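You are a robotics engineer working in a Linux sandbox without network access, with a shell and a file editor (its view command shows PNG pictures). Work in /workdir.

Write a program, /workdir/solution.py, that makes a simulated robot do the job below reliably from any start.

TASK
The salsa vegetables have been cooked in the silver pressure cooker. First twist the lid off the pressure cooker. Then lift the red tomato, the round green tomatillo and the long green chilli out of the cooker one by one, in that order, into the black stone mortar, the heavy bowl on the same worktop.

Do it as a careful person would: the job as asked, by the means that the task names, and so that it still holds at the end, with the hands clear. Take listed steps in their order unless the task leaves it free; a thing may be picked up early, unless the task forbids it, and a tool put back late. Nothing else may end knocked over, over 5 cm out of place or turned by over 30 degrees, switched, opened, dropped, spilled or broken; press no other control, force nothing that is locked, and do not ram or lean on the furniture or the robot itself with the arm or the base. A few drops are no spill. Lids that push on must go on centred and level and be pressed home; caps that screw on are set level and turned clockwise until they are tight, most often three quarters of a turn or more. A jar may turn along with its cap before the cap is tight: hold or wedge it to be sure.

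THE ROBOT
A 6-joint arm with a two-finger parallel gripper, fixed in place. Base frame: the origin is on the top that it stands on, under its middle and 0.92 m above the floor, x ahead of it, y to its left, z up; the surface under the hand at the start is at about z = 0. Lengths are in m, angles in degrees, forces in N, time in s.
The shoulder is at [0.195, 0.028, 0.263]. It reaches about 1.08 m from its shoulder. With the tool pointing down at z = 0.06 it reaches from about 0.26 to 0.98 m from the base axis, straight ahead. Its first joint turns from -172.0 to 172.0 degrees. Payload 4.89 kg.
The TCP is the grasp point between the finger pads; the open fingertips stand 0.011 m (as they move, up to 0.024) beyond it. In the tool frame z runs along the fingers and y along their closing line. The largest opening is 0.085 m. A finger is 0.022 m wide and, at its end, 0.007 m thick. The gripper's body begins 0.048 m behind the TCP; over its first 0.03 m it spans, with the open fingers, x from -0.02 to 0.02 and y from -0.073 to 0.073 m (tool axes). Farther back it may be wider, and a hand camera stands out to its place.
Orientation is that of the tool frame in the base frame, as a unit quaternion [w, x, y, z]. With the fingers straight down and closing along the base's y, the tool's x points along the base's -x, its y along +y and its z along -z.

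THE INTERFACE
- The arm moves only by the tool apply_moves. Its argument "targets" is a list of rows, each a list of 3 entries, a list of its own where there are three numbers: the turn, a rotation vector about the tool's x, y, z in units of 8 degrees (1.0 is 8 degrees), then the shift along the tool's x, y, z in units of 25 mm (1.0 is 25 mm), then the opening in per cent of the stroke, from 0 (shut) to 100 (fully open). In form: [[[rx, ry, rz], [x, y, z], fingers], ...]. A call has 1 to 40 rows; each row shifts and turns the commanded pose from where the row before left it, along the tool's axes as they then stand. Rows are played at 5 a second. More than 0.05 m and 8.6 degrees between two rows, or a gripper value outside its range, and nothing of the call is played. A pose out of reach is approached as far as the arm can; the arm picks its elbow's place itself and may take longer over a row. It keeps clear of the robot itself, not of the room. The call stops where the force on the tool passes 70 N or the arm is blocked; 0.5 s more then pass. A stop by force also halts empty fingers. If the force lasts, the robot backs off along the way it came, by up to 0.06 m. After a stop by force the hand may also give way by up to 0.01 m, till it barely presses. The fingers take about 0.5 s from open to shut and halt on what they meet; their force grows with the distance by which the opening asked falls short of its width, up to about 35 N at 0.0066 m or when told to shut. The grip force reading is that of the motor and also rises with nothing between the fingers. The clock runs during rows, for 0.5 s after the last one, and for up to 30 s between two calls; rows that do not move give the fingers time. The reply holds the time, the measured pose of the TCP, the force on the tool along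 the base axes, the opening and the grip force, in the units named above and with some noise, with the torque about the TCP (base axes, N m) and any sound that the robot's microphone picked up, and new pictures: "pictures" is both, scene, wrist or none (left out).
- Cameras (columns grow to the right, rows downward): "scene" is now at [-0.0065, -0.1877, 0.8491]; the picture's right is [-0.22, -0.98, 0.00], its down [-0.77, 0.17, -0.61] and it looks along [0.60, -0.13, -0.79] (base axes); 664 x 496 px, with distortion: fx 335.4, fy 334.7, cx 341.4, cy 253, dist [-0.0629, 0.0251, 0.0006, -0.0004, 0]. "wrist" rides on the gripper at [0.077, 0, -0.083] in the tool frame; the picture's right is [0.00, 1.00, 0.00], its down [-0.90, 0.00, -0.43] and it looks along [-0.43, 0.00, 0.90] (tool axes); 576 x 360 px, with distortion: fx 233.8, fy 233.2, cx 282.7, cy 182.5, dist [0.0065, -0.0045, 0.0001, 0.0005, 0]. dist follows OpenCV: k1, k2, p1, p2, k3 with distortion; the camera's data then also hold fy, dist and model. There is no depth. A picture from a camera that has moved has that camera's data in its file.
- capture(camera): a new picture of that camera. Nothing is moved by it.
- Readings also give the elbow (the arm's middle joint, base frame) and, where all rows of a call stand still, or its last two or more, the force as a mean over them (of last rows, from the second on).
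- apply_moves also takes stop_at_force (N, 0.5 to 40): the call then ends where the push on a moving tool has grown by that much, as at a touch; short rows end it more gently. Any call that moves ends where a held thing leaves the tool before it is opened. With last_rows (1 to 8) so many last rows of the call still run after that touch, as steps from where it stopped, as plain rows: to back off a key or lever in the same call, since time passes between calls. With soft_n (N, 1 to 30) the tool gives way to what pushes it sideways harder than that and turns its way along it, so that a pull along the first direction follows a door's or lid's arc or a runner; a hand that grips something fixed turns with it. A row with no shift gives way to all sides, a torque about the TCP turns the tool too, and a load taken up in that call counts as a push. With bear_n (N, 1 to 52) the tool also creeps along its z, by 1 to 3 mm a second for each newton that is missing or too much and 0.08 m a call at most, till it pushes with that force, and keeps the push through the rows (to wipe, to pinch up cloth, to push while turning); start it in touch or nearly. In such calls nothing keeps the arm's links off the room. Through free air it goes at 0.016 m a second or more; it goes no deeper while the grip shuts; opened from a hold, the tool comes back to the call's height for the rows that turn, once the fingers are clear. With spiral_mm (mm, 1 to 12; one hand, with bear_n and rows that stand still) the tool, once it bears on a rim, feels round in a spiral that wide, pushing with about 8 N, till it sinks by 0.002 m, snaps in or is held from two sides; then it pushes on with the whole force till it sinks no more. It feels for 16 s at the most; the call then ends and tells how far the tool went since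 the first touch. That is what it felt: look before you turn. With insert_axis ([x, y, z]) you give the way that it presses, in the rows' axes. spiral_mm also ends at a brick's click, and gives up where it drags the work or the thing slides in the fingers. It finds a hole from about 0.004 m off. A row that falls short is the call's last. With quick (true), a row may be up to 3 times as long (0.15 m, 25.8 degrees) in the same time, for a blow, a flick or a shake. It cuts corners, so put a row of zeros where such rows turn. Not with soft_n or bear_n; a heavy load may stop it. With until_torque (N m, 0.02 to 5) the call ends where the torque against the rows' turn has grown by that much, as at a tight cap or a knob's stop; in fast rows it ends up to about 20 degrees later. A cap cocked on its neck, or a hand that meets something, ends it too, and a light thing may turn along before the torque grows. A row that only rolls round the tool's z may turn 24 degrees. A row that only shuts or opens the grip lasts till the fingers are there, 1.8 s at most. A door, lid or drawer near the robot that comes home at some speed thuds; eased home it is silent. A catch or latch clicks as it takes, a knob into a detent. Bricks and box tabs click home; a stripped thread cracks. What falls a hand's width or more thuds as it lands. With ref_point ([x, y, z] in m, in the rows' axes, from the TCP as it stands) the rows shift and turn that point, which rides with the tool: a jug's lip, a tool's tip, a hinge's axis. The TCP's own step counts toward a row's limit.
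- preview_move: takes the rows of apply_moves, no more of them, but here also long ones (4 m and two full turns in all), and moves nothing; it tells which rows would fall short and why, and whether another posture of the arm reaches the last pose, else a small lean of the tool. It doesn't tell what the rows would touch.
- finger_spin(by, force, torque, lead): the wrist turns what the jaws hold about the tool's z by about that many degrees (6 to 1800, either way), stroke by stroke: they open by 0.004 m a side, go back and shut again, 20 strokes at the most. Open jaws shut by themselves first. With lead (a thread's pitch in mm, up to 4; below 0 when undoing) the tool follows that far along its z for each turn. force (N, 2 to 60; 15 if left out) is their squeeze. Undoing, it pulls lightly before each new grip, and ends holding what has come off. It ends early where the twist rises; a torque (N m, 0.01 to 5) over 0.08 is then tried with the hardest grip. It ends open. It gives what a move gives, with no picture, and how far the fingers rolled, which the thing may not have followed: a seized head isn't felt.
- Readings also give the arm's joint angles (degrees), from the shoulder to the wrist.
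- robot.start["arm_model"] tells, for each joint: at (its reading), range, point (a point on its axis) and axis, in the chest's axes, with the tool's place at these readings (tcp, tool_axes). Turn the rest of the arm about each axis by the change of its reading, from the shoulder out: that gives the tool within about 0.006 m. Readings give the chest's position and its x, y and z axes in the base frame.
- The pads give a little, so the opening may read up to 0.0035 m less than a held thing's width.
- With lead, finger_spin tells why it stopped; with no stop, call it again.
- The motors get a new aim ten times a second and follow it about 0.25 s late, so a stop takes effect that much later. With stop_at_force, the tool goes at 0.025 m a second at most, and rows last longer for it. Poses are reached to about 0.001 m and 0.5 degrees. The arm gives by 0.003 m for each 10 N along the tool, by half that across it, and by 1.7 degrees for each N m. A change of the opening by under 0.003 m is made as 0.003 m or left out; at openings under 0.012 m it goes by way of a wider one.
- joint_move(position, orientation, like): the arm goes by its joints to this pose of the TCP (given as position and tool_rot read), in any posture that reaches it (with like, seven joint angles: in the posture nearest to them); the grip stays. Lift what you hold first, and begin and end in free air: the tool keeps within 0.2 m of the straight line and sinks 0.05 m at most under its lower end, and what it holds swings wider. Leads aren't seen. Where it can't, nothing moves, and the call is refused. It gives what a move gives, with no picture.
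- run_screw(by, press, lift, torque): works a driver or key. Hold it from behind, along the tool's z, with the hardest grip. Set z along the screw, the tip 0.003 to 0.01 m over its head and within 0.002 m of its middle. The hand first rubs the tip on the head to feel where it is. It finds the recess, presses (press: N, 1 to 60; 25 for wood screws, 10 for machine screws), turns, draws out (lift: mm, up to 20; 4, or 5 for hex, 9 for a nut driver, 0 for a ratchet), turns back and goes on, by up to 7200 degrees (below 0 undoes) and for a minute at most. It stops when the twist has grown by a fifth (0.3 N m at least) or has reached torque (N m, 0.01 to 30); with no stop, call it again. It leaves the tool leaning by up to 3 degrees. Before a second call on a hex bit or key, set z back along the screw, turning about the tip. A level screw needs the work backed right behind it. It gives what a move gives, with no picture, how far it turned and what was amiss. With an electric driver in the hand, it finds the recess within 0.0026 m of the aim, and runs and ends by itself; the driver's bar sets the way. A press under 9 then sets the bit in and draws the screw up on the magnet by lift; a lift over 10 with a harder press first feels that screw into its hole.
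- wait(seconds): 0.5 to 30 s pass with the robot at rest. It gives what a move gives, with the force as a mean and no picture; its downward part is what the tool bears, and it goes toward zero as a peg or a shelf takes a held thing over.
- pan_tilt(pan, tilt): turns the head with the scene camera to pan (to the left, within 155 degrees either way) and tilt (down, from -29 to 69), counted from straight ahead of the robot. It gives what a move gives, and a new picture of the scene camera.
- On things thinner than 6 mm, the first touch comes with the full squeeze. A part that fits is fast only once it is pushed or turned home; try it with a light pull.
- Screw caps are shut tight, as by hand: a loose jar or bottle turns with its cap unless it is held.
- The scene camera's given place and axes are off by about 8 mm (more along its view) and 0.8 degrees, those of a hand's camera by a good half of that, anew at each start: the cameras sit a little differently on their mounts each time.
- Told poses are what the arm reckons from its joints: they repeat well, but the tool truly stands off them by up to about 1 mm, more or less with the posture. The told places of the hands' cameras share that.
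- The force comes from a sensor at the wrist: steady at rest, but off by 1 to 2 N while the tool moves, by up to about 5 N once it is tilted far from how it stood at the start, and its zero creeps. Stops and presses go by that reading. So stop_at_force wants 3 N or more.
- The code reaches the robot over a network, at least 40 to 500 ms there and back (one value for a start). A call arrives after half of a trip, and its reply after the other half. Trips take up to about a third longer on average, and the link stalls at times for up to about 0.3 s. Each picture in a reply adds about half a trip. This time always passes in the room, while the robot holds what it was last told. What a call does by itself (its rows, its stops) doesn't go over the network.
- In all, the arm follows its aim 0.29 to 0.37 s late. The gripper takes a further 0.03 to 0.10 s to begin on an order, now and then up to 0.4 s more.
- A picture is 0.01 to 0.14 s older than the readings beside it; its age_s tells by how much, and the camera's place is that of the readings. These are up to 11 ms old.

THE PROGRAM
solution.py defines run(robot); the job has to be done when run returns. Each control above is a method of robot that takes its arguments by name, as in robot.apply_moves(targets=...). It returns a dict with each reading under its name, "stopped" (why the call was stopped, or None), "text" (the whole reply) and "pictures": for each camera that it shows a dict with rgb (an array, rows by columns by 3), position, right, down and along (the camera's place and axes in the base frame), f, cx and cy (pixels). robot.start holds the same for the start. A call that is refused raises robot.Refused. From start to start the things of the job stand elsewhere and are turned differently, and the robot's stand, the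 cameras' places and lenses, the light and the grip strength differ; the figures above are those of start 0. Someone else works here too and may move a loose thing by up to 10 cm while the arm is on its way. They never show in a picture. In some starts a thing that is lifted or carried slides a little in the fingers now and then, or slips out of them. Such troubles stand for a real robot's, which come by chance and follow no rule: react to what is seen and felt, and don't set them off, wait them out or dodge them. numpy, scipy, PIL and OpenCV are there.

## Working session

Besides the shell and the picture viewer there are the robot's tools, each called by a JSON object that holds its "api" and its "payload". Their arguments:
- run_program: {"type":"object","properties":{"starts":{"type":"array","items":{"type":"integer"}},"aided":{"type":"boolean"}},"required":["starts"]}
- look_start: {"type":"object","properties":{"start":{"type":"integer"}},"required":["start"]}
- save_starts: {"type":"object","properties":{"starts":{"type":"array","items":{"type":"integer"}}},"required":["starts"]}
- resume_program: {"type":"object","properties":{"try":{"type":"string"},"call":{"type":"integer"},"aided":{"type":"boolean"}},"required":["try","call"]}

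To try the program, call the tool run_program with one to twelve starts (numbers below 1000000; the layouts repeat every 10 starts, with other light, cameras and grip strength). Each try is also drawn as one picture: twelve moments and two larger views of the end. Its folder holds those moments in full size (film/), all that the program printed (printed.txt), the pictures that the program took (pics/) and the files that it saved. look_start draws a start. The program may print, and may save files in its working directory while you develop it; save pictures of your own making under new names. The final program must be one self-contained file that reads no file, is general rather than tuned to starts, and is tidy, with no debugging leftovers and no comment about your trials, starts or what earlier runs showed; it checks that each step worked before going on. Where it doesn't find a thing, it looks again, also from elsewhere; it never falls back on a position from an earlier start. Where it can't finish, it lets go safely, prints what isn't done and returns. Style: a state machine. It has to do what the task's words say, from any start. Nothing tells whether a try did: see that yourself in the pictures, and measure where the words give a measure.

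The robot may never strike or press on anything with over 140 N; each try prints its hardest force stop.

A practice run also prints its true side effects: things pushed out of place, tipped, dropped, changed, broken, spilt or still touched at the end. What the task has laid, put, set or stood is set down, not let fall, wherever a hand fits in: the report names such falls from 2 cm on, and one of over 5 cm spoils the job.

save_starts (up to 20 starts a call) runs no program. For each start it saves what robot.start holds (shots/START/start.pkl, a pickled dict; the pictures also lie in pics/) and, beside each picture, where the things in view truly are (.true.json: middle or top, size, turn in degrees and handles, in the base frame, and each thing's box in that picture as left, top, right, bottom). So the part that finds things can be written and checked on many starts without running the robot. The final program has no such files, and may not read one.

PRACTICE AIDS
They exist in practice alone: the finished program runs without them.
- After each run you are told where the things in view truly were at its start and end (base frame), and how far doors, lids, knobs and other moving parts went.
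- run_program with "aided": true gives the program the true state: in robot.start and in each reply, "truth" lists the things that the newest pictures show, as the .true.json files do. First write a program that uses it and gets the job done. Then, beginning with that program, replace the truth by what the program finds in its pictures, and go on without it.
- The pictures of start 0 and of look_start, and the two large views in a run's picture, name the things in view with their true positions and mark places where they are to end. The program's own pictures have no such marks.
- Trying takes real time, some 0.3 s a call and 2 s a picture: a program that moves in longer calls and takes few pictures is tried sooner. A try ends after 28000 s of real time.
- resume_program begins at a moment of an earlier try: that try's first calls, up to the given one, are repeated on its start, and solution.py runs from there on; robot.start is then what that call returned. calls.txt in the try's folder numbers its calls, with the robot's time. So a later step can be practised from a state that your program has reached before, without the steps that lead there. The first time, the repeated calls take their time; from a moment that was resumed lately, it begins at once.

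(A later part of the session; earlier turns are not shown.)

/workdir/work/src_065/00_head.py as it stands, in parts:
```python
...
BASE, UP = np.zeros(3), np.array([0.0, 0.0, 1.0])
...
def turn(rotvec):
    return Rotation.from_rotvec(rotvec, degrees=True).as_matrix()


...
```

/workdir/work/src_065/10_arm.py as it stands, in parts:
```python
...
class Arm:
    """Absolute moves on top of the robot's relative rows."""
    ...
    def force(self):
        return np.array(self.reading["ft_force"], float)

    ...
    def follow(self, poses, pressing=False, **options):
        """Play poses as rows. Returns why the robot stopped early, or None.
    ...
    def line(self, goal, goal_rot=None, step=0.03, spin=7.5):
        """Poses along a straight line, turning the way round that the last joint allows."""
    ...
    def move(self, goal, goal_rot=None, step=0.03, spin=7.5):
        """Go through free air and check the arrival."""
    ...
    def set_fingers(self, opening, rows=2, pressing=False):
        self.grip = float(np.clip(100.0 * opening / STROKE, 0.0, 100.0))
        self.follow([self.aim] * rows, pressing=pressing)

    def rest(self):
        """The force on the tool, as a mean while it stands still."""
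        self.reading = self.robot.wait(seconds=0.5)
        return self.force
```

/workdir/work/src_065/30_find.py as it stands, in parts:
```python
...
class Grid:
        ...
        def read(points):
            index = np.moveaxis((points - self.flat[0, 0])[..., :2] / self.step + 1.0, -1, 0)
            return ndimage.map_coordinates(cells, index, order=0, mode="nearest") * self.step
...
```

```bash
cd /workdir; ls runs | tr '\n' ' '; echo; for d in runs/0[0-4]*; do if grep -q "67.8\|grip\b" $d/printed.txt 2>/dev/null; then echo "== $d"; head -c 900 $d/printed.txt; fi; done | cut -c1-170 | head -150
```

```text
002_start1 003_start0 004_start0 005_start0 006_start4 007_start4 008_start4 009_start4 010_start4 011_start4 012_start4 013_start4 014_start4 015_start4 016_start0 016_start1 016_start4 016_start5 017_start4 018_start0 018_start1 019_start1 019_start5 020_start2 020_start3 020_start6 020_start7 020_start8 020_start9 021_start3 022_start3 023_start2 023_start3 024_start0 024_start1 024_start2 024_start3 025_start10 025_start11 025_start12 025_start13 025_start14 025_start15 025_start4 025_start5 025_start6 025_start7 025_start8 025_start9 026_start9 027_start9 028_start9 029_start9 030_start9 031_start5 032_start12 033_start12 034_start9 035_start9 036_start9 037_start9 038_start12 039_start9 040_start9 041_start9 042_start9 043_start12 044_start9 045_start9 046_start9 047_start9 048_start20 048_start21 048_start9 049_start20 049_start22 049_start23 049_start24 049_start25 049_start26 050_start9 051_start9 052_start9 053_start9 054_start0 054_start1 054_start5 054_start7 055_start11 055_start2 055_start3 055_start4 055_start6 055_start8 056_start8 057_start8 058_start8 059_start8 060_start8 061_start8 062_start8 063_start8 064_start8 065_start8 066_start27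 066_start28 066_start29 066_start32 066_start34 066_start40 067_start34 068_start34 069_start34 
== runs/023_start2
> survey 0.0
> inspect_cooker 14.1
   cooker [ 0.5176 -0.4743  0.    ] lid -45.0 pot -45.0 gap 0.0
> pinch_handles 19.1
   feel False 27.0 [0.6156, -0.5732, 0.1446] [0.0, 0.4, 0.0] 0.0722 0.0
> inspect_cooker 38.4
   cooker [ 0.5165 -0.4757  0.    ] lid -25.0 pot -44.4 gap 19.4
> twist_lid 40.1
   feel False 46.2 [0.5162, -0.475, 0.1984] [-0.1, -0.2, 0.4] 0.085 0.0
   feel True 48.3 [0.5163, -0.4755, 0.1891] [0.0, -0.5, 0.9] 0.085 0.0
> inspect_cooker 57.5
   cooker [ 0.5171 -0.476   0.    ] lid 2.6 pot -44.4 gap 47.0
> find_lid_room 62.3
   room (array([ 0.57406846, -0.21495258,  0.        ]), 2.600000000000004)
> inspect_cooker 66.2
   cooker [ 0.5173 -0.4759  0.    ] lid 2.4 pot -44.4 gap 46.8
> lift_lid 69.7
   feel False 74.8 [0.5178, -0.4756, 0.2082] [0.2, -0.1, 0.4] 0.0554 0.2
> lay_lid_down 80.7
   feel True 92.7 [0.5734, -0.2148, 0.0607] [-0.4, -0.1, -4.5] 0.0281 27.7
> inspect_== runs/024_start0
> survey 0.0
> inspect_cooker 18.2
   cooker [ 0.4815 -0.439   0.    ] lid -45.0 pot -45.0 gap 0.0
> pinch_handles 24.1
   feel False 34.0 [0.5796, -0.538, 0.1449] [-0.9, -0.3, 0.1] 0.0721 0.0
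> inspect_cooker 47.4
   cooker [ 0.4815 -0.4367  0.    ] lid -26.2 pot -47.6 gap 21.4
> twist_lid 49.5
   feel False 57.0 [0.4814, -0.4355, 0.1994] [0.2, -0.3, 0.5] 0.0851 0.0
   feel True 59.7 [0.4814, -0.4359, 0.1889] [-0.5, -0.1, 1.5] 0.0851 0.5
   STOP stopped in row 6: the held thing left the tool; the commanded pose is 
> inspect_cooker 70.1
   cooker [ 0.4816 -0.4368  0.    ] lid -2.2 pot -47.4 gap 45.2
> find_lid_room 75.7
   room [([0.479, -0.164, 0.0], -2), ([0.611, -0.2, 0.0], -2), ([0.551, -0.152, 0.0], -17)]
> inspect_cooker 80.5
   cooker [ 0.4815 -0.4372  0.    ] lid -2.2 pot -47.4 gap 45.2
> lift_lid 84.8
   feel False 91.2 [0.4817, -0.4367, 0.2068] [-0.2, -0.1, 0.2] 0.0553 0.0
> l== runs/024_start1
> survey 0.0
> inspect_cooker 15.3
   cooker [ 0.5164 -0.4739  0.    ] lid -45.0 pot -45.0 gap 0.0
> pinch_handles 20.4
   feel False 28.6 [0.6144, -0.5733, 0.1443] [-0.2, 0.2, 0.7] 0.072 0.1
> inspect_cooker 40.3
   cooker [ 0.5146 -0.4747  0.    ] lid -25.4 pot -45.6 gap 20.2
> twist_lid 41.9
   feel False 47.9 [0.5141, -0.4737, 0.1984] [-0.6, 0.2, 0.5] 0.0851 0.1
   feel True 50.1 [0.5141, -0.4741, 0.189] [-0.3, 0.8, 1.2] 0.0851 0.0
   STOP stopped in row 6: the held thing left the tool; the commanded pose is 
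> inspect_cooker 59.0
   cooker [ 0.514  -0.4753  0.    ] lid -0.8 pot -45.4 gap 44.6
> find_lid_room 64.0
   room [([0.499, -0.202, 0.0], -31), ([0.523, -0.106, 0.0], -16), ([0.511, -0.034, 0.0], -31)]
> inspect_cooker 67.7
   cooker [ 0.5145 -0.4753  0.    ] lid -0.8 pot -45.4 gap 44.6
> lift_lid 71.0
   feel False 75.9 [0.5146, -0.4746, 0.2076] [-0.8, 0.3, 0.6] 0.0553 0.0
> l== runs/024_start2
> survey 0.0
> inspect_cooker 14.1
   cooker [ 0.5174 -0.4746  0.    ] lid -45.0 pot -45.0 gap 0.0
> pinch_handles 19.2
   feel False 27.1 [0.6153, -0.5741, 0.1446] [0.3, 0.3, -0.4] 0.0722 0.1
> inspect_cooker 38.5
   cooker [ 0.5169 -0.475   0.    ] lid -25.4 pot -45.2 gap 19.8
> twist_lid 40.2
   feel False 46.2 [0.5162, -0.4743, 0.1991] [-0.1, 0.2, 0.4] 0.085 0.1
   feel True 48.4 [0.5165, -0.4746, 0.1891] [-0.1, 0.1, 0.7] 0.085 0.2
> inspect_cooker 57.7
   cooker [ 0.5164 -0.4753  0.    ] lid 2.2 pot -45.2 gap 47.4
> find_lid_room 62.5
   room [([0.573, -0.214, 0.0], -13), ([0.645, -0.226, 0.0], -13), ([0.537, -0.142, 0.0], -13)]
> inspect_cooker 67.4
   cooker [ 0.5165 -0.4751  0.    ] lid 2.2 pot -45.2 gap 47.4
> lift_lid 70.7
   feel False 75.8 [0.5157, -0.4757, 0.2085] [0.1, 0.2, 0.3] 0.0554 0.0
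> lay_lid_down 81.4
   feel False 93.6 [0.5717, -0.2152, 0.0869] [0.3, 0.0, -5.2] 0.0== runs/024_start3
> survey 0.0
> inspect_cooker 16.4
   cooker [ 0.4828 -0.4385  0.    ] lid -44.8 pot -44.8 gap 0.0
> pinch_handles 21.7
   feel False 30.3 [0.5811, -0.5372, 0.1446] [0.6, 0.6, 0.2] 0.072 0.1
> inspect_cooker 42.3
   cooker [ 0.4839 -0.4351  0.    ] lid -26.0 pot -47.6 gap 21.6
> twist_lid 44.2
   feel False 50.8 [0.4836, -0.4334, 0.1992] [0.2, 0.2, 0.0] 0.0852 0.0
   feel True 53.3 [0.4836, -0.434, 0.1889] [0.0, 0.3, 0.8] 0.0852 0.0
   STOP stopped in row 6: the held thing left the tool; the commanded pose is 
> inspect_cooker 62.7
   cooker [ 0.4836 -0.4346  0.    ] lid -3.0 pot -47.6 gap 44.6
> find_lid_room 67.8
   room [([0.481, -0.162, 0.0], -3), ([0.613, -0.198, 0.0], -3), ([0.553, -0.15, 0.0], -18)]
> inspect_cooker 72.0
   cooker [ 0.4837 -0.4345  0.    ] lid -3.2 pot -47.6 gap 44.4
> lift_lid 75.7
   feel False 81.2 [0.4841, -0.4354, 0.2078] [-0.1, -0.5, -0.4] 0.0553 0.1
> lay_l== runs/025_start10
> survey 0.0
> inspect_cooker 15.0
   cooker [ 0.4825 -0.4386  0.    ] lid -44.8 pot -44.8 gap 0.0
> pinch_handles 20.2
   feel False 28.7 [0.5813, -0.5374, 0.1453] [0.0, 0.3, -1.3] 0.072 0.1
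> inspect_cooker 40.8
   cooker [ 0.4847 -0.4315  0.    ] lid -27.8 pot -49.0 gap 21.2
> twist_lid 42.6
   feel False 48.7 [0.4843, -0.4309, 0.1995] [-0.3, -0.2, 0.4] 0.0852 0.2
   feel True 51.1 [0.4841, -0.4307, 0.1886] [0.2, 0.1, 1.0] 0.0852 0.3
   STOP stopped in row 6: the held thing left the tool; the commanded pose is 
> inspect_cooker 60.2
   cooker [ 0.4848 -0.4314  0.    ] lid -4.6 pot -49.0 gap 44.4
> find_lid_room 65.2
   room [([0.482, -0.146, 0.0], -5), ([0.578, -0.158, 0.0], -20), ([0.638, -0.206, 0.0], -5)]
> inspect_cooker 68.9
   cooker [ 0.4839 -0.4313  0.    ] lid -4.6 pot -48.8 gap 44.2
> lift_lid 72.4
   feel False 77.7 [0.4837, -0.4312, 0.2072] [-0.1, -0.1, 0.0] 0.0552 0.1
> l== runs/025_start11
> survey 0.0
> inspect_cooker 17.8
   cooker [ 0.5172 -0.4743  0.    ] lid -45.0 pot -45.0 gap 0.0
> pinch_handles 23.5
   feel False 32.3 [0.6148, -0.5736, 0.1446] [0.8, 0.8, 0.2] 0.072 0.0
> inspect_cooker 44.7
   cooker [ 0.5158 -0.475   0.    ] lid -25.6 pot -45.6 gap 20.0
> twist_lid 46.6
   feel False 53.5 [0.5161, -0.474, 0.1985] [-0.2, -0.1, 0.4] 0.0852 0.1
   feel True 55.9 [0.5161, -0.4741, 0.1885] [-0.7, -0.4, 0.7] 0.0852 0.7
> inspect_cooker 66.0
   cooker [ 0.5161 -0.4747  0.    ] lid -1.0 pot -45.6 gap 44.6
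> find_lid_room 71.2
   room [([0.573, -0.214, 0.0], -16), ([0.501, -0.178, 0.0], -1), ([0.429, -0.178, 0.0], -1)]
> inspect_cooker 75.4
   cooker [ 0.5161 -0.4749  0.    ] lid -1.0 pot -45.6 gap 44.6
> lift_lid 79.2
   feel False 85.0 [0.5168, -0.4748, 0.2077] [-1.0, -0.4, 0.3] 0.0553 0.1
> lay_lid_down 91.4
   feel False 104.3 [0.5723, -0.2132, 0.0865] [-0.2, -0.3, -4.== runs/025_start12
> survey 0.0
> inspect_cooker 16.3
   cooker [ 0.5162 -0.4722  0.    ] lid -45.0 pot -45.0 gap 0.0
> pinch_handles 21.7
   feel False 30.1 [0.6133, -0.5722, 0.1452] [0.4, -1.0, 1.2] 0.0721 0.0
> inspect_cooker 42.6
   cooker [ 0.5187 -0.4675  0.    ] lid -27.8 pot -49.4 gap 21.6
> twist_lid 44.4
```

```bash
cd /workdir; cat > work/t30.py <<'E'
import glob,re
for d in sorted(glob.glob('runs/*/trace.txt')):
    t=open(d).read().split('\n'); full=None
    for i,l in enumerate(t):
        if l.startswith('> lay_lid_down') and full is None: full=t[i-1].split()[-1]
        if "plan_grasp ('tomato'" in l:
            out=[]; on=False
            for m in t[i+1:i+30]:
                if m.startswith('>'): break
                r=re.search(r'rows (\d+) g ([\d.]+) .*\] \[.*\] ([\d.]+) ([\d.]+) (.*)',m)
                if r and (on or float(r[2])<72):
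                    on=True; out.append('%s:%.1f/%s%s'%(r[2],1e3*float(r[3]),r[4],'*' if 'left' in r[5] else ''))
                if len(out)>7: break
            print(d[5:-10],full,' '.join(out))
E
python work/t30.py
```

```text
048_start20 33.3 67.8:69.6/3.4 67.8:69.2/3.1
048_start21 29.9 67.8:69.7/3.3 67.8:69.7/2.5
048_start9 44.8 67.8:68.8/5.1 67.8:68.5/4.4
049_start20 32.6 66.3:68.4/5.2 66.3:68.4/4.8
049_start22 32.7 66.3:68.4/5.7 66.3:68.4/5.5
049_start23 31.6 66.2:68.8/5.1 66.2:68.4/4.4
049_start24 33.7 66.5:69.8/0.2 72.1:72.9/0.2 64.1:66.7/5.1 64.1:66.7/5.0
049_start25 32.8 66.4:68.9/5.3 66.4:68.3/4.1
049_start26 38.4 67.2:69.1/4.6 67.2:68.8/4.0
054_start0 34.9 66.6:67.9/2.4* 73.6:73.5/0.1 65.6:67.2/3.9 65.6:67.2/3.8
054_start1 31.7 66.2:68.4/5.3 66.2:68.4/4.5
054_start1 31.7 65.2:65.2/0.0 65.2:65.2/0.1 65.2:65.2/0.1 65.2:65.2/0.1 65.2:65.2/0.1 42.2:46.4/15.3 42.2:46.0/13.9
054_start5 29.5 65.9:68.4/6.3 65.9:68.4/4.6
054_start7 32.6 66.3:68.4/5.6 66.3:68.4/5.4
054_start7 32.6 65.2:65.3/0.1 65.2:65.3/0.1 65.2:65.3/0.0 65.2:65.3/0.0 65.2:65.3/0.1 42.3:46.3/10.8 42.3:46.3/10.9
055_start11 28.9 65.9:66.8/2.2* 72.9:73.6/0.0 64.9:66.4/2.7* 64.9:66.4/2.9 64.9:66.4/2.7 79.2:79.2/0.1 79.2:79.2/0.1 64.9:65.3/0.1
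055_start11 28.9 65.2:65.3/0.0 65.2:65.3/0.1 65.2:65.3/0.1 65.2:65.3/0.1 65.2:65.3/0.1 41.9:44.9/10.4 41.9:44.9/10.6 41.9:44.9/11.0
055_start2 28.0 65.9:68.6/5.5 65.9:68.6/4.7 65.9:68.6/4.8 81.3:81.9/0.0 81.3:81.9/0.1 65.9:65.9/0.0 62.7:62.8/0.0 59.5:60.1/0.0
055_start2 28.0 65.2:64.7/0.0 65.2:64.7/0.0 65.2:64.7/0.1 65.2:64.7/0.1 65.2:64.7/0.2 41.9:46.0/10.7 41.9:46.0/10.3 41.9:46.0/10.8
055_start3 37.4 67.1:68.8/4.5 67.1:68.8/3.8 67.1:68.0/2.2 80.8:80.9/0.1 80.8:80.9/0.0 67.1:67.6/0.1 63.9:63.6/0.1 60.7:60.8/0.0
055_start3 37.4 65.2:65.3/0.0 65.2:65.3/0.0 65.2:65.3/0.1 65.2:65.3/0.1 65.2:65.3/0.1 43.1:46.0/7.7 43.1:46.0/6.9 43.1:46.0/7.3
055_start6 38.2 67.1:68.9/4.8 67.1:68.9/4.2 67.1:68.9/4.0 81.7:82.4/0.1 81.7:82.4/0.0 67.1:67.2/0.1 63.9:64.5/0.0 60.7:61.3/0.0
055_start6 38.2 65.2:65.1/0.0 65.2:65.1/0.1 65.2:65.1/0.1 65.2:65.1/0.1 65.2:65.1/0.0 43.1:44.3/4.2 43.1:44.3/3.7 43.1:44.3/3.7
055_start8 29.6 65.9:68.6/4.6 65.9:68.3/4.7 65.9:68.3/4.4 81.0:81.5/0.0 81.0:81.5/0.0 65.9:65.5/0.0 62.7:62.8/0.1 59.5:59.7/0.1
055_start8 29.6 
055_start8 29.6 
055_start8 29.6 
055_start8 29.6 
055_start8 29.6 
055_start8 29.6 
055_start8 29.6 
055_start8 29.6 
055_start8 29.6 
055_start8 29.6 
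055_start8 29.6 
055_start8 29.6 
055_start8 29.6 
056_start8 None 
056_start8 None 
056_start8 None 
056_start8 None 
056_start8 None 
056_start8 None 
056_start8 None 
056_start8 None 
056_start8 None 
056_start8 None 
056_start8 None 
058_start8 None 
058_start8 None 
058_start8 None 67.8:69.4/3.1 67.8:69.4/2.3 67.8:69.4/2.7 67.8:69.4/2.1 67.8:69.4/3.1
060_start8 None 67.8:69.0/2.5 74.8:75.3/0.0 66.8:67.1/0.3 72.4:73.3/0.1 64.4:65.1/0.2* 70.0:70.6/0.1 62.0:64.0/3.8 62.0:64.0/3.4
061_start8 None 
061_start8 None 
061_start8 None 67.8:69.4/3.0 67.8:69.4/2.5 67.8:69.4/2.7 67.8:67.9/0.0* 64.6:65.1/0.0 61.4:61.2/0.0
061_start8 None 65.2:65.1/0.1 65.2:65.1/0.0 65.2:65.1/0.0 65.2:65.1/0.1 65.2:65.1/0.1 43.8:48.0/10.5 43.8:48.0/10.6 43.8:48.0/11.0
064_start8 None 67.8:68.3/0.9 73.4:73.3/0.1 65.4:66.7/3.5 65.4:66.7/2.4 65.4:66.7/2.1 65.4:66.7/2.3 65.4:66.7/2.8
065_start8 None 55.0:55.4/0.0 55.0:55.4/0.0 55.0:55.4/0.1 55.0:55.4/0.0 55.0:55.4/0.0 55.0:55.4/0.1 55.0:55.4/0.1 55.0:55.4/0.1
065_start8 None 67.8:68.3/0.1 73.4:73.3/0.2 65.4:66.3/2.5 72.4:73.3/0.0 64.4:65.5/1.8* 71.4:71.8/0.1 63.4:65.1/3.6 63.4:65.1/3.4
066_start27 33.5 66.5:68.5/5.8 66.5:67.2/0.0* 63.3:63.4/0.1 60.1:60.2/0.1
066_start27 33.5 66.5:67.5/5.8 66.5:67.5/5.2 66.5:67.5/5.4 66.5:67.5/4.8 66.5:67.5/4.5
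066_start28 29.2 65.9:68.6/5.0 65.9:68.3/4.8 65.9:68.3/4.6 65.9:68.3/4.8 65.9:68.3/4.6
066_start29 33.8 66.5:69.2/4.9 66.5:68.8/3.5 66.5:68.8/3.7 66.5:68.8/4.0 66.5:68.8/3.9
066_start32 39.0 67.3:68.0/0.9* 72.9:73.0/0.1 64.9:66.9/5.0 64.9:66.9/4.4 64.9:66.9/4.8 64.9:66.9/4.7 64.9:66.9/4.7
066_start34 36.6 67.0:68.0/2.4* 74.0:74.5/0.0 66.0:67.3/1.1* 71.6:71.8/0.1 63.6:65.0/3.4* 63.6:65.0/2.8 63.6:65.0/3.5 63.6:65.0/3.5
066_start40 31.0 66.0:68.4/5.9 66.0:68.4/5.2 66.0:68.4/5.0 66.0:68.4/5.5 66.0:68.4/5.4
```

```bash
cd /workdir; cat > work/exp_g2.py <<'E'


def run(robot):
    arm=Arm(robot)
    t=[arm.reading['clock']]
    def show(tag):
        r=arm.reading
        p=robot.capture(camera='wrist'); off=None
        for x in p.get('truth') or []:
            if x['name']=='plum tomato':
                off=np.round((np.array(x['centre'])-arm.position)@arm.rot*1e3,1).tolist(),x['centre'],x['yaw'],x['tilt'],x['size']
                if tag=='start': print(x)
        print(tag,'%.1f'%(r['clock']-t[0]),r['position'],r['ft_force'],'w',r['width'],'g',r['grip_force'],(r['stopped'] or '')[:40],r.get('sound'),off); t[0]=r['clock']
    show('start')
    EXP(arm,show)

E
cat src/00_head.py src/10_arm.py work/exp_g2.py > solution.py; cat >> solution.py <<'E'
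def EXP(arm,show):
    for w in (67.0,74,66,71.6,63.6,75):
        arm.set_fingers(w/1e3); show(str(w))
        if w==67: print(arm.reading['text'][:500])
E
```

```text
(no output)
```

{"api": "resume_program", "payload": {"try": "066_start34", "call": 60, "aided": true}}

```text
start 34: the program ran to its end; ended at 162 s after 13 calls; force stops 0; side effects: plum tomato broken; picture: runs/070_start34/film.png
truly, at the start (base frame, m): pressure cooker middle [0.569, -0.456, 0.075], turned 45.0 degrees; lava stone mortar middle [0.828, 0.152, 0.05], turned 47.0 degrees; pressure cooker lid middle [0.565, -0.452, 0.178], turned 45.0 degrees
truly, at the end (base frame, m): pressure cooker middle [0.567, -0.456, 0.075], turned 42.0 degrees; plum tomato middle [0.486, -0.366, 0.029], turned 42.0 degrees; lava stone mortar middle [0.828, 0.152, 0.05], turned 47.0 degrees; tomatillo middle [0.52, -0.404, 0.026], turned 42.0 degrees; jalapeno chilli middle [0.548, -0.435, 0.019], turned 42.0 degrees; pressure cooker lid middle [0.594, -0.133, 0.028], turned 86.0 degrees; flour cupboard drawer middle [0.686, -0.544, -0.145], slid to 0.0 (shut 0.0, open 0.39)
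truly, parts that move: tortilla press lid turns from 0 (shut) to 112 (open) degrees: 112 at the start, 112 to 112 on the way, 112 at the end; flour cupboard drawer slides from 0 (shut) to 390 (open) mm: 0 at the start, 0 to 0 on the way, 0 at the end
{'name': 'plum tomato', 'centre': [0.487, -0.367, 0.029], 'size': [0.072, 0.048, 0.046], 'yaw': 42.0, 'tilt': 0, 'foot_top_z': [0.006, 0.052]}
start 0.0 [0.4875, -0.3673, 0.0298] [0.3, -0.7, -0.1] w 0.0851 g 0.0  None ([-0.4, 0.1, 0.9], [0.487, -0.367, 0.029], 42.0, 0, [0.072, 0.048, 0.046])
67.0 2.3 [0.4876, -0.3674, 0.0301] [0.5, -0.7, -0.8] w 0.068 g 2.4 stopped in row 2: the held thing left th None ([-1.2, -0.6, 1.3], [0.487, -0.366, 0.029], 42.0, 0, [0.072, 0.048, 0.046])
clock: 151.0
position: [0.4876, -0.3674, 0.0301]
tool_rot: [-0.035, 0.921, -0.38, -0.083]
ft_force: [0.5, -0.7, -0.8]
mean force: [0.25, -0.79, 1.46]
moment: [0.1, 0.02, 0.05]
width: 0.068
grip_force: 2.4
joint angles: [-53.8, 37.5, 0.0, 105.7, 133.1, 91.5, 171.1]
elbow: [0.2189, -0.2049, 0.5999]
joints allow a turn about the tool's z of: [0.0, -340.0]
chest position: [0.0, 0.0001, 0.2629]
chest axes: [[1.0, 0.0, 0.0], [0.0, 1.0, 0.0], [0.0, 0.0, 1.0]]
head pan, tilt: [-3.9, 47.7]
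stopped in row
74 2.0 [0.4876, -0.3673, 0.03] [0.7, -1.0, 0.1] w 0.0745 g 0.1  None ([-1.1, -0.5, 1.2], [0.487, -0.366, 0.029], 42.0, 0, [0.072, 0.048, 0.046])
66 2.4 [0.4877, -0.3673, 0.0298] [0.0, -0.5, -0.5] w 0.0673 g 0.8 stopped in row 2: the held thing left th None ([-1.2, -0.4, 1.0], [0.487, -0.366, 0.029], 42.0, 0, [0.072, 0.048, 0.046])
71.6 1.9 [0.4877, -0.3673, 0.0297] [0.1, -0.7, 0.1] w 0.0718 g 0.1  None ([-1.3, -0.4, 0.9], [0.487, -0.366, 0.029], 42.0, 0, [0.072, 0.048, 0.046])
63.6 2.1 [0.4878, -0.3673, 0.0297] [0.8, -1.3, 0.1] w 0.065 g 4.2 stopped in row 2: the held thing left th None ([-2.0, 0.3, 1.1], [0.486, -0.366, 0.029], 42.0, 0, [0.072, 0.048, 0.046])
75 1.9 [0.4878, -0.3672, 0.0296] [0.7, -0.9, -0.1] w 0.0752 g 0.1  None ([-2.0, 0.4, 1.0], [0.486, -0.366, 0.029], 42.0, 0, [0.072, 0.048, 0.046])
```

```bash
cd /workdir; cat src/00_head.py src/10_arm.py work/exp_g2.py > solution.py; cat >> solution.py <<'E'
def EXP(arm,show):
    p,R=arm.aim
    def test(tag,q,Q,ws=(67.0,)):
        arm.set_fingers(0.082); arm.move(q,Q)
        for w in ws: arm.set_fingers(w/1e3)
        show(tag)
    test('same',p,R)
    test('same',p,R)
    test('steps',p,R,(76.6,73.4,70.2,67.0))
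    test('yaw+4',p,turn(4*UP)@R)
    for dz in (2,4,6,9,-2,-4): test('up%d'%dz,p-dz*1e-3*R[:,2],R)
    for dx in (3,-3,6,-6): test('x%d'%dx,p+dx*1e-3*R[:,0],R)
    test('same',p,R)
    arm.set_fingers(0.082)
E
```

```text
(no output)
```

{"api": "resume_program", "payload": {"try": "066_start34", "call": 60, "aided": true}}

```text
start 34: the program ran to its end; ended at 231 s after 65 calls; force stops 0; side effects: none; picture: runs/071_start34/film.png
truly, at the start (base frame, m): pressure cooker middle [0.569, -0.456, 0.075], turned 45.0 degrees; lava stone mortar middle [0.828, 0.152, 0.05], turned 47.0 degrees; pressure cooker lid middle [0.565, -0.452, 0.178], turned 45.0 degrees
truly, at the end (base frame, m): pressure cooker middle [0.567, -0.456, 0.075], turned 42.0 degrees; plum tomato middle [0.486, -0.365, 0.029], turned 41.0 degrees; lava stone mortar middle [0.828, 0.152, 0.05], turned 47.0 degrees; tomatillo middle [0.52, -0.404, 0.026], turned 42.0 degrees; jalapeno chilli middle [0.548, -0.435, 0.019], turned 42.0 degrees; pressure cooker lid middle [0.594, -0.133, 0.028], turned 86.0 degrees; flour cupboard drawer middle [0.686, -0.544, -0.145], slid to 0.0 (shut 0.0, open 0.39)
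truly, parts that move: flour cupboard drawer slides from 0 (shut) to 390 (open) mm: 0 at the start, 0 to 0 on the way, 0 at the end
0.0  None ([-0.4, 0.1, 0.9], [0.487, -0.367, 0.029], 42.0, 0, [0.072, 0.048, 0.046])
same 5.0 [0.4876, -0.3674, 0.03] [0.7, -0.5, 0.2] w 0.068 g 3.0 stopped in row 2: the held thing left th None ([-1.2, -0.6, 1.2], [0.487, -0.366, 0.029], 42.0, 0, [0.072, 0.048, 0.046])
same 5.1 [0.4877, -0.3673, 0.0297] [0.6, -0.6, -1.0] w 0.068 g 1.7 stopped in row 2: the held thing left th None ([-1.3, -0.4, 0.9], [0.487, -0.366, 0.029], 42.0, 0, [0.072, 0.048, 0.046])
steps 9.3 [0.4878, -0.3672, 0.0299] [0.6, -1.1, -0.6] w 0.068 g 0.3 stopped in row 2: the held thing left th None ([-1.2, -0.3, 1.1], [0.487, -0.366, 0.029], 42.0, 0, [0.072, 0.048, 0.046])
yaw+4 5.0 [0.4879, -0.3671, 0.03] [0.7, -1.5, 1.1] w 0.0676 g 1.7  None ([-1.2, -0.2, 1.2], [0.487, -0.366, 0.029], 42.0, 0, [0.072, 0.048, 0.046])
up2 5.2 [0.4878, -0.3681, 0.0326] [0.5, -1.2, 1.8] w 0.0669 g 5.0  None ([-2.1, -0.2, 4.0], [0.486, -0.366, 0.029], 42.0, 0, [0.072, 0.048, 0.046])
up4 5.3 [0.4883, -0.3682, 0.034] [-0.2, -1.0, 1.2] w 0.0673 g 3.8  None ([-2.2, 0.1, 5.5], [0.486, -0.366, 0.029], 42.0, 0, [0.072, 0.048, 0.046])
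up6 5.0 [0.4882, -0.3684, 0.0359] [0.4, -1.0, 0.3] w 0.0699 g 0.2 stopped in row 2: the held thing left th None ([-2.0, -0.1, 7.4], [0.486, -0.366, 0.029], 41.0, 0, [0.072, 0.048, 0.046])
up9 4.8 [0.4883, -0.3685, 0.039] [0.8, -1.3, 1.0] w 0.0676 g 1.6  None ([-1.6, -0.1, 10.4], [0.486, -0.366, 0.029], 41.0, 0, [0.072, 0.048, 0.046])
up-2 5.2 [0.4876, -0.3668, 0.0282] [1.2, -0.9, 1.0] w 0.0669 g 3.8  None ([-1.8, 0.6, -0.5], [0.486, -0.366, 0.029], 41.0, 0, [0.072, 0.048, 0.046])
up-4 5.2 [0.4875, -0.3669, 0.0263] [0.4, -1.2, 1.5] w 0.0669 g 3.3  None ([-2.2, 0.4, -2.4], [0.486, -0.366, 0.029], 41.0, 0, [0.072, 0.048, 0.046])
x3 4.9 [0.4902, -0.3692, 0.0292] [1.2, -0.7, -0.2] w 0.068 g 0.0 stopped in row 2: the held thing left th None ([-5.8, -0.0, 1.3], [0.486, -0.365, 0.029], 41.0, 0, [0.072, 0.048, 0.046])
x-3 5.1 [0.4855, -0.3647, 0.0304] [1.0, -1.1, 0.9] w 0.0676 g 2.1  None ([1.5, 0.6, 1.2], [0.486, -0.366, 0.029], 41.0, 0, [0.072, 0.048, 0.046])
x6 5.0 [0.4916, -0.3717, 0.029] [0.1, -1.3, 1.8] w 0.0669 g 3.5  None ([-7.9, -0.1, 1.4], [0.486, -0.366, 0.029], 41.0, 0, [0.072, 0.048, 0.046])
x-6 5.1 [0.4833, -0.3632, 0.0317] [0.7, -1.1, 1.3] w 0.0669 g 3.3  None ([4.3, 0.1, 2.0], [0.486, -0.366, 0.029], 41.0, 0, [0.072, 0.048, 0.046])
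same 4.9 [0.4877, -0.367, 0.0303] [0.5, -0.2, 1.4] w 0.0669 g 3.3  None ([-2.3, -0.2, 1.7], [0.486, -0.365, 0.029], 41.0, 0, [0.072, 0.048, 0.046])
```

```bash
cd /workdir; ls runs/070_start34/pics | head -20; python - <<'E'
import cv2,glob,numpy as np
fs=sorted(glob.glob('runs/070_start34/pics/*wrist.png'))
ims=[cv2.resize(cv2.imread(f)[130:290,160:410],None,fx=2.6,fy=2.6,interpolation=cv2.INTER_CUBIC) for f in fs[-7:-1]]
cv2.imwrite('work/m1.png',np.vstack([np.hstack(ims[i:i+2]) for i in (0,2,4)]))
print(fs)
E
```

```text
082_wrist.json
082_wrist.png
084_wrist.json
084_wrist.png
087_wrist.json
087_wrist.png
089_wrist.json
089_wrist.png
091_wrist.json
091_wrist.png
093_wrist.json
093_wrist.png
096_wrist.json
096_wrist.png
['runs/070_start34/pics/082_wrist.png', 'runs/070_start34/pics/084_wrist.png', 'runs/070_start34/pics/087_wrist.png', 'runs/070_start34/pics/089_wrist.png', 'runs/070_start34/pics/091_wrist.png', 'runs/070_start34/pics/093_wrist.png', 'runs/070_start34/pics/096_wrist.png']
```

View /workdir/work/m1.png

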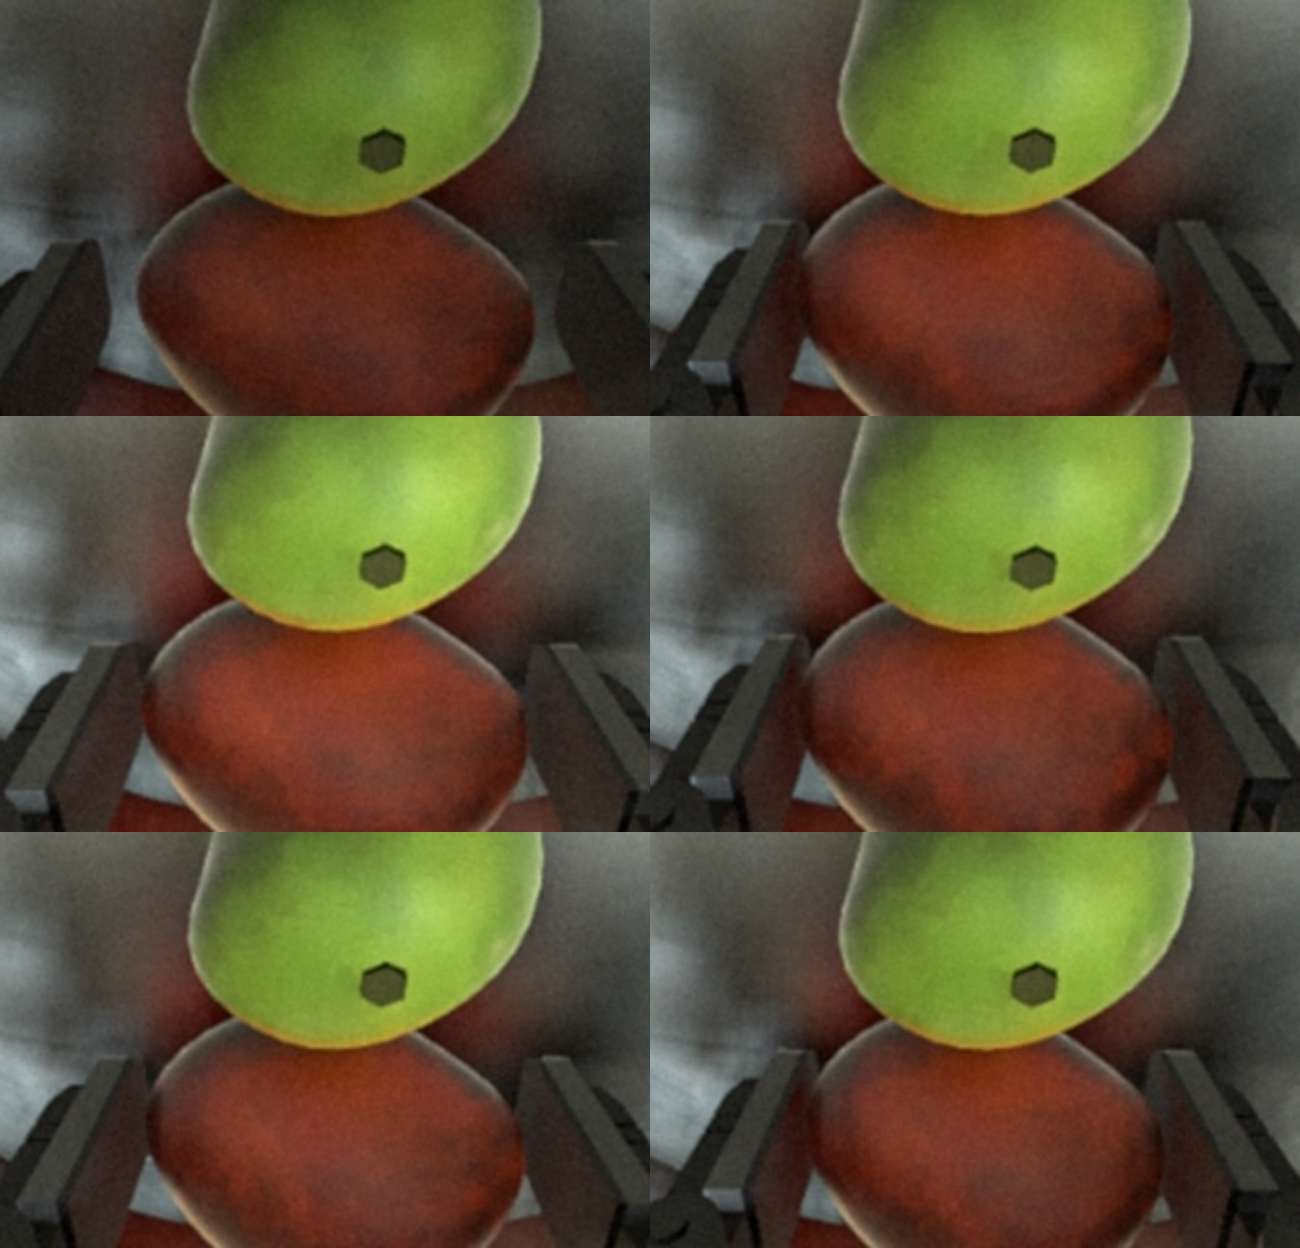

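```bash
cd /workdir; cat src/00_head.py src/10_arm.py work/exp_g2.py > solution.py; cat >> solution.py <<'E'
def EXP(arm,show):
    p,R=arm.aim
    def series(tag,n=6):
        out=['%.1f/%.1f%s'%(arm.width*1e3,arm.squeeze,'*'*bool(arm.reading['stopped']))]
        for i in range(n):
            arm.rest(); out.append('%.1f/%.1f'%(arm.width*1e3,arm.squeeze))
        print(tag,*out,arm.force)
    for w in (71,70,69,68,67):
        arm.set_fingers(0.08); arm.set_fingers(w/1e3); series(str(w))
    arm.set_fingers(0.067); series('again')
    arm.follow(arm.line(p+0.004*UP,step=0.002)); series('up4')
    arm.follow(arm.line(p+0.02*UP,step=0.004)); series('up20'); show('up')
    arm.follow(arm.line(p,step=0.004)); series('down')
    arm.set_fingers(0.082)
E
```

```text
(no output)
```

{"api": "resume_program", "payload": {"try": "066_start34", "call": 60, "aided": true}}

```text
start 34: the program ran to its end; ended at 242 s after 71 calls; force stops 0; side effects: none; picture: runs/072_start34/film.png
truly, at the start (base frame, m): pressure cooker middle [0.569, -0.456, 0.075], turned 45.0 degrees; lava stone mortar middle [0.828, 0.152, 0.05], turned 47.0 degrees; pressure cooker lid middle [0.565, -0.452, 0.178], turned 45.0 degrees
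truly, at the end (base frame, m): pressure cooker middle [0.567, -0.456, 0.075], turned 42.0 degrees; plum tomato middle [0.486, -0.366, 0.029], turned 42.0 degrees; lava stone mortar middle [0.828, 0.152, 0.05], turned 47.0 degrees; tomatillo middle [0.52, -0.404, 0.026], turned 42.0 degrees; jalapeno chilli middle [0.548, -0.435, 0.019], turned 42.0 degrees; pressure cooker lid middle [0.594, -0.133, 0.028], turned 86.0 degrees; flour cupboard drawer middle [0.686, -0.544, -0.145], slid to 0.0 (shut 0.0, open 0.39)
truly, parts that move: flour cupboard drawer slides from 0 (shut) to 390 (open) mm: 0 at the start, 0 to 0 on the way, 0 at the end
{'name': 'plum tomato', 'centre': [0.487, -0.367, 0.029], 'size': [0.072, 0.048, 0.046], 'yaw': 42.0, 'tilt': 0, 'foot_top_z': [0.006, 0.052]}
start 0.0 [0.4875, -0.3673, 0.0298] [0.3, -0.7, -0.1] w 0.0851 g 0.0  None ([-0.4, 0.1, 0.9], [0.487, -0.367, 0.029], 42.0, 0, [0.072, 0.048, 0.046])
71 71.4/0.0 71.4/0.7 71.4/0.5 71.4/1.3 71.4/0.8 71.4/0.0 71.1/0.3 [ 0.3 -0.7 -0.2]
70 70.7/0.5 70.7/1.2 70.7/1.2 70.7/0.4 70.7/0.7 70.7/1.1 70.7/1.0 [ 0.5 -1.2  0.6]
69 69.2/3.5 69.2/3.3 69.2/3.7 69.2/3.7 69.2/3.7 69.2/3.5 69.2/3.5 [ 0.3 -1.   1.8]
68 69.5/3.7 69.5/4.3 69.5/4.0 69.5/3.5 69.5/3.7 69.5/4.1 69.5/4.0 [-0.1 -0.9  3.1]
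67 68.8/4.9 68.8/4.5 68.8/4.8 68.8/4.8 68.8/4.8 68.8/5.5 68.8/4.6 [ 0.6 -1.   2.7]
again 68.8/4.5 68.8/4.7 68.8/5.5 68.8/4.6 68.8/5.1 68.8/5.1 68.8/4.5 [ 0.9 -1.2  2.5]
up4 68.8/4.4 68.8/4.4 68.8/4.0 68.8/4.3 68.8/4.2 68.8/4.1 68.8/4.1 [ 0.9 -0.6 -0.9]
up20 68.8/4.1 68.8/4.7 68.8/4.0 68.8/3.3 68.8/4.7 68.8/4.5 68.8/4.3 [ 1.2 -0.9 -1. ]
up 82.0 [0.4874, -0.3668, 0.0499] [1.2, -0.9, -1.0] w 0.0688 g 4.3  None ([-1.2, 0.4, 2.1], [0.486, -0.366, 0.048], 42.0, 0, [0.072, 0.048, 0.046])
down 68.8/4.9 68.8/5.4 68.8/4.5 68.8/5.1 68.8/4.9 68.8/5.2 68.8/4.7 [ 0.7 -0.8  1.5]
```

```bash
cd /workdir; cat src/00_head.py src/10_arm.py work/exp_g2.py > solution.py; cat >> solution.py <<'E'
def EXP(arm,show):
    p,R=arm.aim
    def series(tag,n=5):
        out=['%.1f/%.1f%s'%(arm.width*1e3,arm.squeeze,'*'*bool(arm.reading['stopped']))]
        for i in range(n):
            arm.rest(); out.append('%.1f/%.1f(%.1f)'%(arm.width*1e3,arm.squeeze,arm.force[2]))
        print(tag,*out,arm.force)
    arm.set_fingers(0.067); series('67'); print(arm.reading['stopped'])
    arm.set_fingers(0.067); series('again')
    arm.follow(arm.line(p+0.004*UP,step=0.002)); series('up4')
    arm.follow(arm.line(p+0.02*UP,step=0.004)); series('up20'); show('up')
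    arm.follow(arm.line(p,step=0.004)); series('down')
    for a in (80,80,74,74,85,85):
        arm.set_fingers(a/1e3); arm.set_fingers(0.067); series('from%d'%a,2)
    arm.set_fingers(0.082)
E
```

```text
(no output)
```

{"api": "resume_program", "payload": {"try": "066_start34", "call": 60, "aided": true}}

```text
start 34: the program ran to its end; ended at 226 s after 57 calls; force stops 0; side effects: none; picture: runs/073_start34/film.png
truly, at the start (base frame, m): pressure cooker middle [0.569, -0.456, 0.075], turned 45.0 degrees; lava stone mortar middle [0.828, 0.152, 0.05], turned 47.0 degrees; pressure cooker lid middle [0.565, -0.452, 0.178], turned 45.0 degrees
truly, at the end (base frame, m): pressure cooker middle [0.567, -0.456, 0.075], turned 42.0 degrees; plum tomato middle [0.486, -0.365, 0.029], turned 42.0 degrees; lava stone mortar middle [0.828, 0.152, 0.05], turned 47.0 degrees; tomatillo middle [0.52, -0.404, 0.026], turned 42.0 degrees; jalapeno chilli middle [0.548, -0.435, 0.019], turned 42.0 degrees; pressure cooker lid middle [0.594, -0.133, 0.028], turned 86.0 degrees; flour cupboard drawer middle [0.686, -0.544, -0.145], slid to 0.0 (shut 0.0, open 0.39)
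truly, parts that move: flour cupboard drawer slides from 0 (shut) to 390 (open) mm: 0 at the start, 0 to 0 on the way, 0 at the end
{'name': 'plum tomato', 'centre': [0.487, -0.367, 0.029], 'size': [0.072, 0.048, 0.046], 'yaw': 42.0, 'tilt': 0, 'foot_top_z': [0.006, 0.052]}
start 0.0 [0.4875, -0.3673, 0.0298] [0.3, -0.7, -0.1] w 0.0851 g 0.0  None ([-0.4, 0.1, 0.9], [0.487, -0.367, 0.029], 42.0, 0, [0.072, 0.048, 0.046])
67 68.0/2.4* 68.0/2.1(-0.7) 68.0/2.5(-1.0) 68.0/2.0(-0.7) 68.0/2.5(-1.1) 68.0/2.5(-0.6) [ 0.3 -0.6 -0.6]
None
again 68.0/2.5 68.0/1.9(-0.4) 68.0/2.5(-0.7) 68.0/2.3(-0.5) 68.0/1.8(-0.7) 68.0/2.1(-0.7) [ 0.2 -0.5 -0.7]
up4 68.0/1.7 68.0/2.2(-1.3) 68.0/2.9(-1.4) 68.0/1.5(-0.9) 68.0/1.8(-1.2) 68.0/2.4(-0.9) [ 0.6 -0.9 -0.9]
up20 68.0/2.4 68.0/2.4(-1.4) 68.0/2.8(-1.2) 68.0/2.1(-1.3) 68.0/2.0(-1.0) 68.0/2.3(-1.0) [ 0.7 -0.5 -1. ]
up 32.3 [0.4873, -0.3669, 0.0497] [0.7, -0.5, -1.0] w 0.068 g 2.3  None ([-1.2, 0.3, 2.0], [0.486, -0.366, 0.048], 42.0, 0, [0.072, 0.048, 0.046])
down 68.0/2.4 68.0/3.2(0.8) 68.0/3.0(0.4) 68.0/2.9(0.3) 68.0/2.3(-0.1) 68.0/3.0(0.2) [ 0.7 -1.4  0.2]
from80 67.6/3.5 67.6/3.7(1.8) 67.6/3.6(1.9) [ 0.7 -1.8  1.9]
from80 68.0/2.5 68.0/2.1(1.4) 68.0/2.2(1.8) [ 0.5 -2.   1.8]
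from74 68.0/2.7 68.0/3.2(1.3) 68.0/2.7(1.6) [ 0.5 -1.5  1.6]
from74 67.6/1.4* 67.6/2.1(-0.6) 67.6/2.2(-0.4) [ 0.4 -1.3 -0.4]
from85 68.0/0.8* 68.0/1.3(0.3) 68.0/1.2(0.4) [ 0.5 -1.4  0.4]
from85 66.9/4.2 66.9/4.3(2.4) 66.9/3.6(2.2) [ 0.3 -1.3  2.2]
```

```bash
cd /workdir; cat > work/exp_g3.py <<'E'


def length(robot):
    rgb=robot.capture(camera='wrist')['pictures']['wrist']['rgb'].astype(np.float32)
    c=np.log(cv2.GaussianBlur(rgb,(0,0),0.7)+6); red=c[...,0]-c[...,1]
    sub=cv2.resize(red[190:330,170:400],None,fx=4,fy=4,interpolation=cv2.INTER_CUBIC)
    lab,n=ndimage.label(ndimage.binary_opening(sub>0.62,np.ones((9,9))))
    m=lab==lab[220,460]
    rows=np.sort(m[:330].sum(axis=1))[-30:]
    return rows.mean()/4
def run(robot):
    arm=Arm(robot)
    def rd(): return '%.1f/%.1f%s(%.1f)'%(arm.width*1e3,arm.squeeze,'*'*bool(arm.reading['stopped']),arm.force[2])
    L0=length(robot); print('L0',L0)
    def trial(*ws,rows=2):
        out=[]
        for w in ws:
            arm.set_fingers(w/1e3,rows=rows); out.append('%.1f:%s'%(w,rd()))
        arm.rest(); out.append(rd())
        arm.set_fingers(0.085); print(*out,'L %.1f'%(72*length(robot)/L0))
    EXP(arm,trial)

E
python - <<'E'
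import cv2,glob,numpy as np
from scipy import ndimage
for f in sorted(glob.glob('runs/070_start34/pics/*wrist.png')):
    rgb=cv2.imread(f)[...,::-1].astype(np.float32)
    c=np.log(cv2.GaussianBlur(rgb,(0,0),0.7)+6); red=c[...,0]-c[...,1]
    sub=cv2.resize(red[190:330,170:400],None,fx=4,fy=4,interpolation=cv2.INTER_CUBIC)
    lab,n=ndimage.label(ndimage.binary_opening(sub>0.62,np.ones((9,9))))
    m=lab==lab[220,460]
    print(f,np.sort(m[:330].sum(axis=1))[-30:].mean()/4, red[245,205:225].round(2))
E
cat src/00_head.py src/10_arm.py work/exp_g3.py > solution.py; cat >> solution.py <<'E'
def EXP(arm,trial):
    for w in (70,69,69,68.4,68.4,67.8,67.8,67.8,67.2,67.2,66.6,66.6,66,65.5,65,64.5):
        trial(w)
E
```

```text
runs/070_start34/pics/082_wrist.png 141.19166666666666 [-0.09 -0.09 -0.1  -0.1  -0.09 -0.06 -0.02  0.05  0.2   0.39  0.55  0.69
  0.78  0.82  0.81  0.77  0.76  0.77  0.75  0.75]
runs/070_start34/pics/084_wrist.png 150.83333333333334 [0.44 0.53 0.59 0.62 0.68 0.78 0.82 0.82 0.79 0.75 0.71 0.72 0.77 0.84
 0.93 1.02 0.94 0.84 0.74 0.73]
runs/070_start34/pics/087_wrist.png 142.21666666666667 [0.27 0.27 0.26 0.25 0.27 0.3  0.3  0.31 0.39 0.52 0.72 0.9  1.   0.96
 0.89 0.81 0.76 0.74 0.73 0.74]
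runs/070_start34/pics/089_wrist.png 148.475 [0.36 0.45 0.52 0.55 0.56 0.62 0.68 0.71 0.72 0.73 0.68 0.65 0.68 0.76
 0.82 0.88 0.9  0.84 0.78 0.73]
runs/070_start34/pics/091_wrist.png 142.41666666666666 [0.34 0.32 0.33 0.35 0.35 0.35 0.33 0.31 0.3  0.3  0.32 0.43 0.57 0.68
 0.79 0.84 0.78 0.74 0.75 0.78]
runs/070_start34/pics/093_wrist.png 140.20833333333334 [0.01 0.07 0.19 0.35 0.48 0.54 0.59 0.64 0.66 0.7  0.76 0.74 0.74 0.77
 0.76 0.8  0.91 1.06 1.13 1.04]
runs/070_start34/pics/096_wrist.png 136.58333333333334 [0.23 0.22 0.21 0.21 0.19 0.18 0.18 0.18 0.16 0.14 0.12 0.15 0.3  0.58
 0.85 0.97 0.97 0.92 0.83 0.73]
```

{"api": "resume_program", "payload": {"try": "066_start34", "call": 60, "aided": true}}

```text
start 34: the program ran to its end; ended at 229 s after 65 calls; force stops 0; side effects: none; picture: runs/074_start34/film.png
truly, at the start (base frame, m): pressure cooker middle [0.569, -0.456, 0.075], turned 45.0 degrees; lava stone mortar middle [0.828, 0.152, 0.05], turned 47.0 degrees; pressure cooker lid middle [0.565, -0.452, 0.178], turned 45.0 degrees
truly, at the end (base frame, m): pressure cooker middle [0.567, -0.456, 0.075], turned 42.0 degrees; plum tomato middle [0.486, -0.365, 0.029], turned 41.0 degrees; lava stone mortar middle [0.828, 0.152, 0.05], turned 47.0 degrees; tomatillo middle [0.52, -0.404, 0.026], turned 42.0 degrees; jalapeno chilli middle [0.548, -0.435, 0.019], turned 42.0 degrees; pressure cooker lid middle [0.594, -0.133, 0.028], turned 86.0 degrees; flour cupboard drawer middle [0.686, -0.544, -0.145], slid to 0.0 (shut 0.0, open 0.39)
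truly, parts that move: flour cupboard drawer slides from 0 (shut) to 390 (open) mm: 0 at the start, 0 to 0 on the way, 0 at the end
L0 143.95833333333334
70.0:70.7/0.6(1.2) 70.7/0.8(1.2) L 70.7
69.0:69.5/3.2(1.7) 69.5/3.1(1.3) L 71.6
69.0:69.9/2.2(1.7) 69.9/2.3(1.5) L 71.6
68.4:69.5/3.1(2.3) 69.5/3.1(2.0) L 69.2
68.4:69.5/3.4(1.8) 69.5/2.8(2.1) L 69.7
67.8:68.8/4.6(2.0) 68.8/5.0(1.9) L 70.5
67.8:68.8/0.7*(0.0) 68.8/1.4(0.1) L 69.9
67.8:68.8/0.9*(-0.2) 68.8/1.2(-0.6) L 67.7
67.2:68.4/2.7(1.6) 68.4/3.0(1.8) L 68.1
67.2:68.4/2.7(1.6) 68.4/3.1(1.5) L 69.0
66.6:68.0/2.8(1.9) 68.0/3.2(1.8) L 66.7
66.6:67.3/4.0(1.4) 67.3/5.1(1.1) L 67.9
66.0:67.3/4.5(1.2) 67.3/4.5(1.2) L 67.1
65.5:67.3/5.1(2.1) 67.3/5.2(2.1) L 68.6
65.0:66.1/9.7(2.8) 66.1/9.6(2.6) L 67.8
64.5:65.7/2.7*(0.1) 66.1/3.4(-0.1) L 65.6
```

```bash
cd /workdir; cat src/00_head.py src/10_arm.py work/exp_g3.py > solution.py; cat >> solution.py <<'E'
def EXP(arm,trial):
    for w in [67.6]*10+[67]*8+[66.4]*6:
        trial(w+3.2,w)
E
```

```text
(no output)
```

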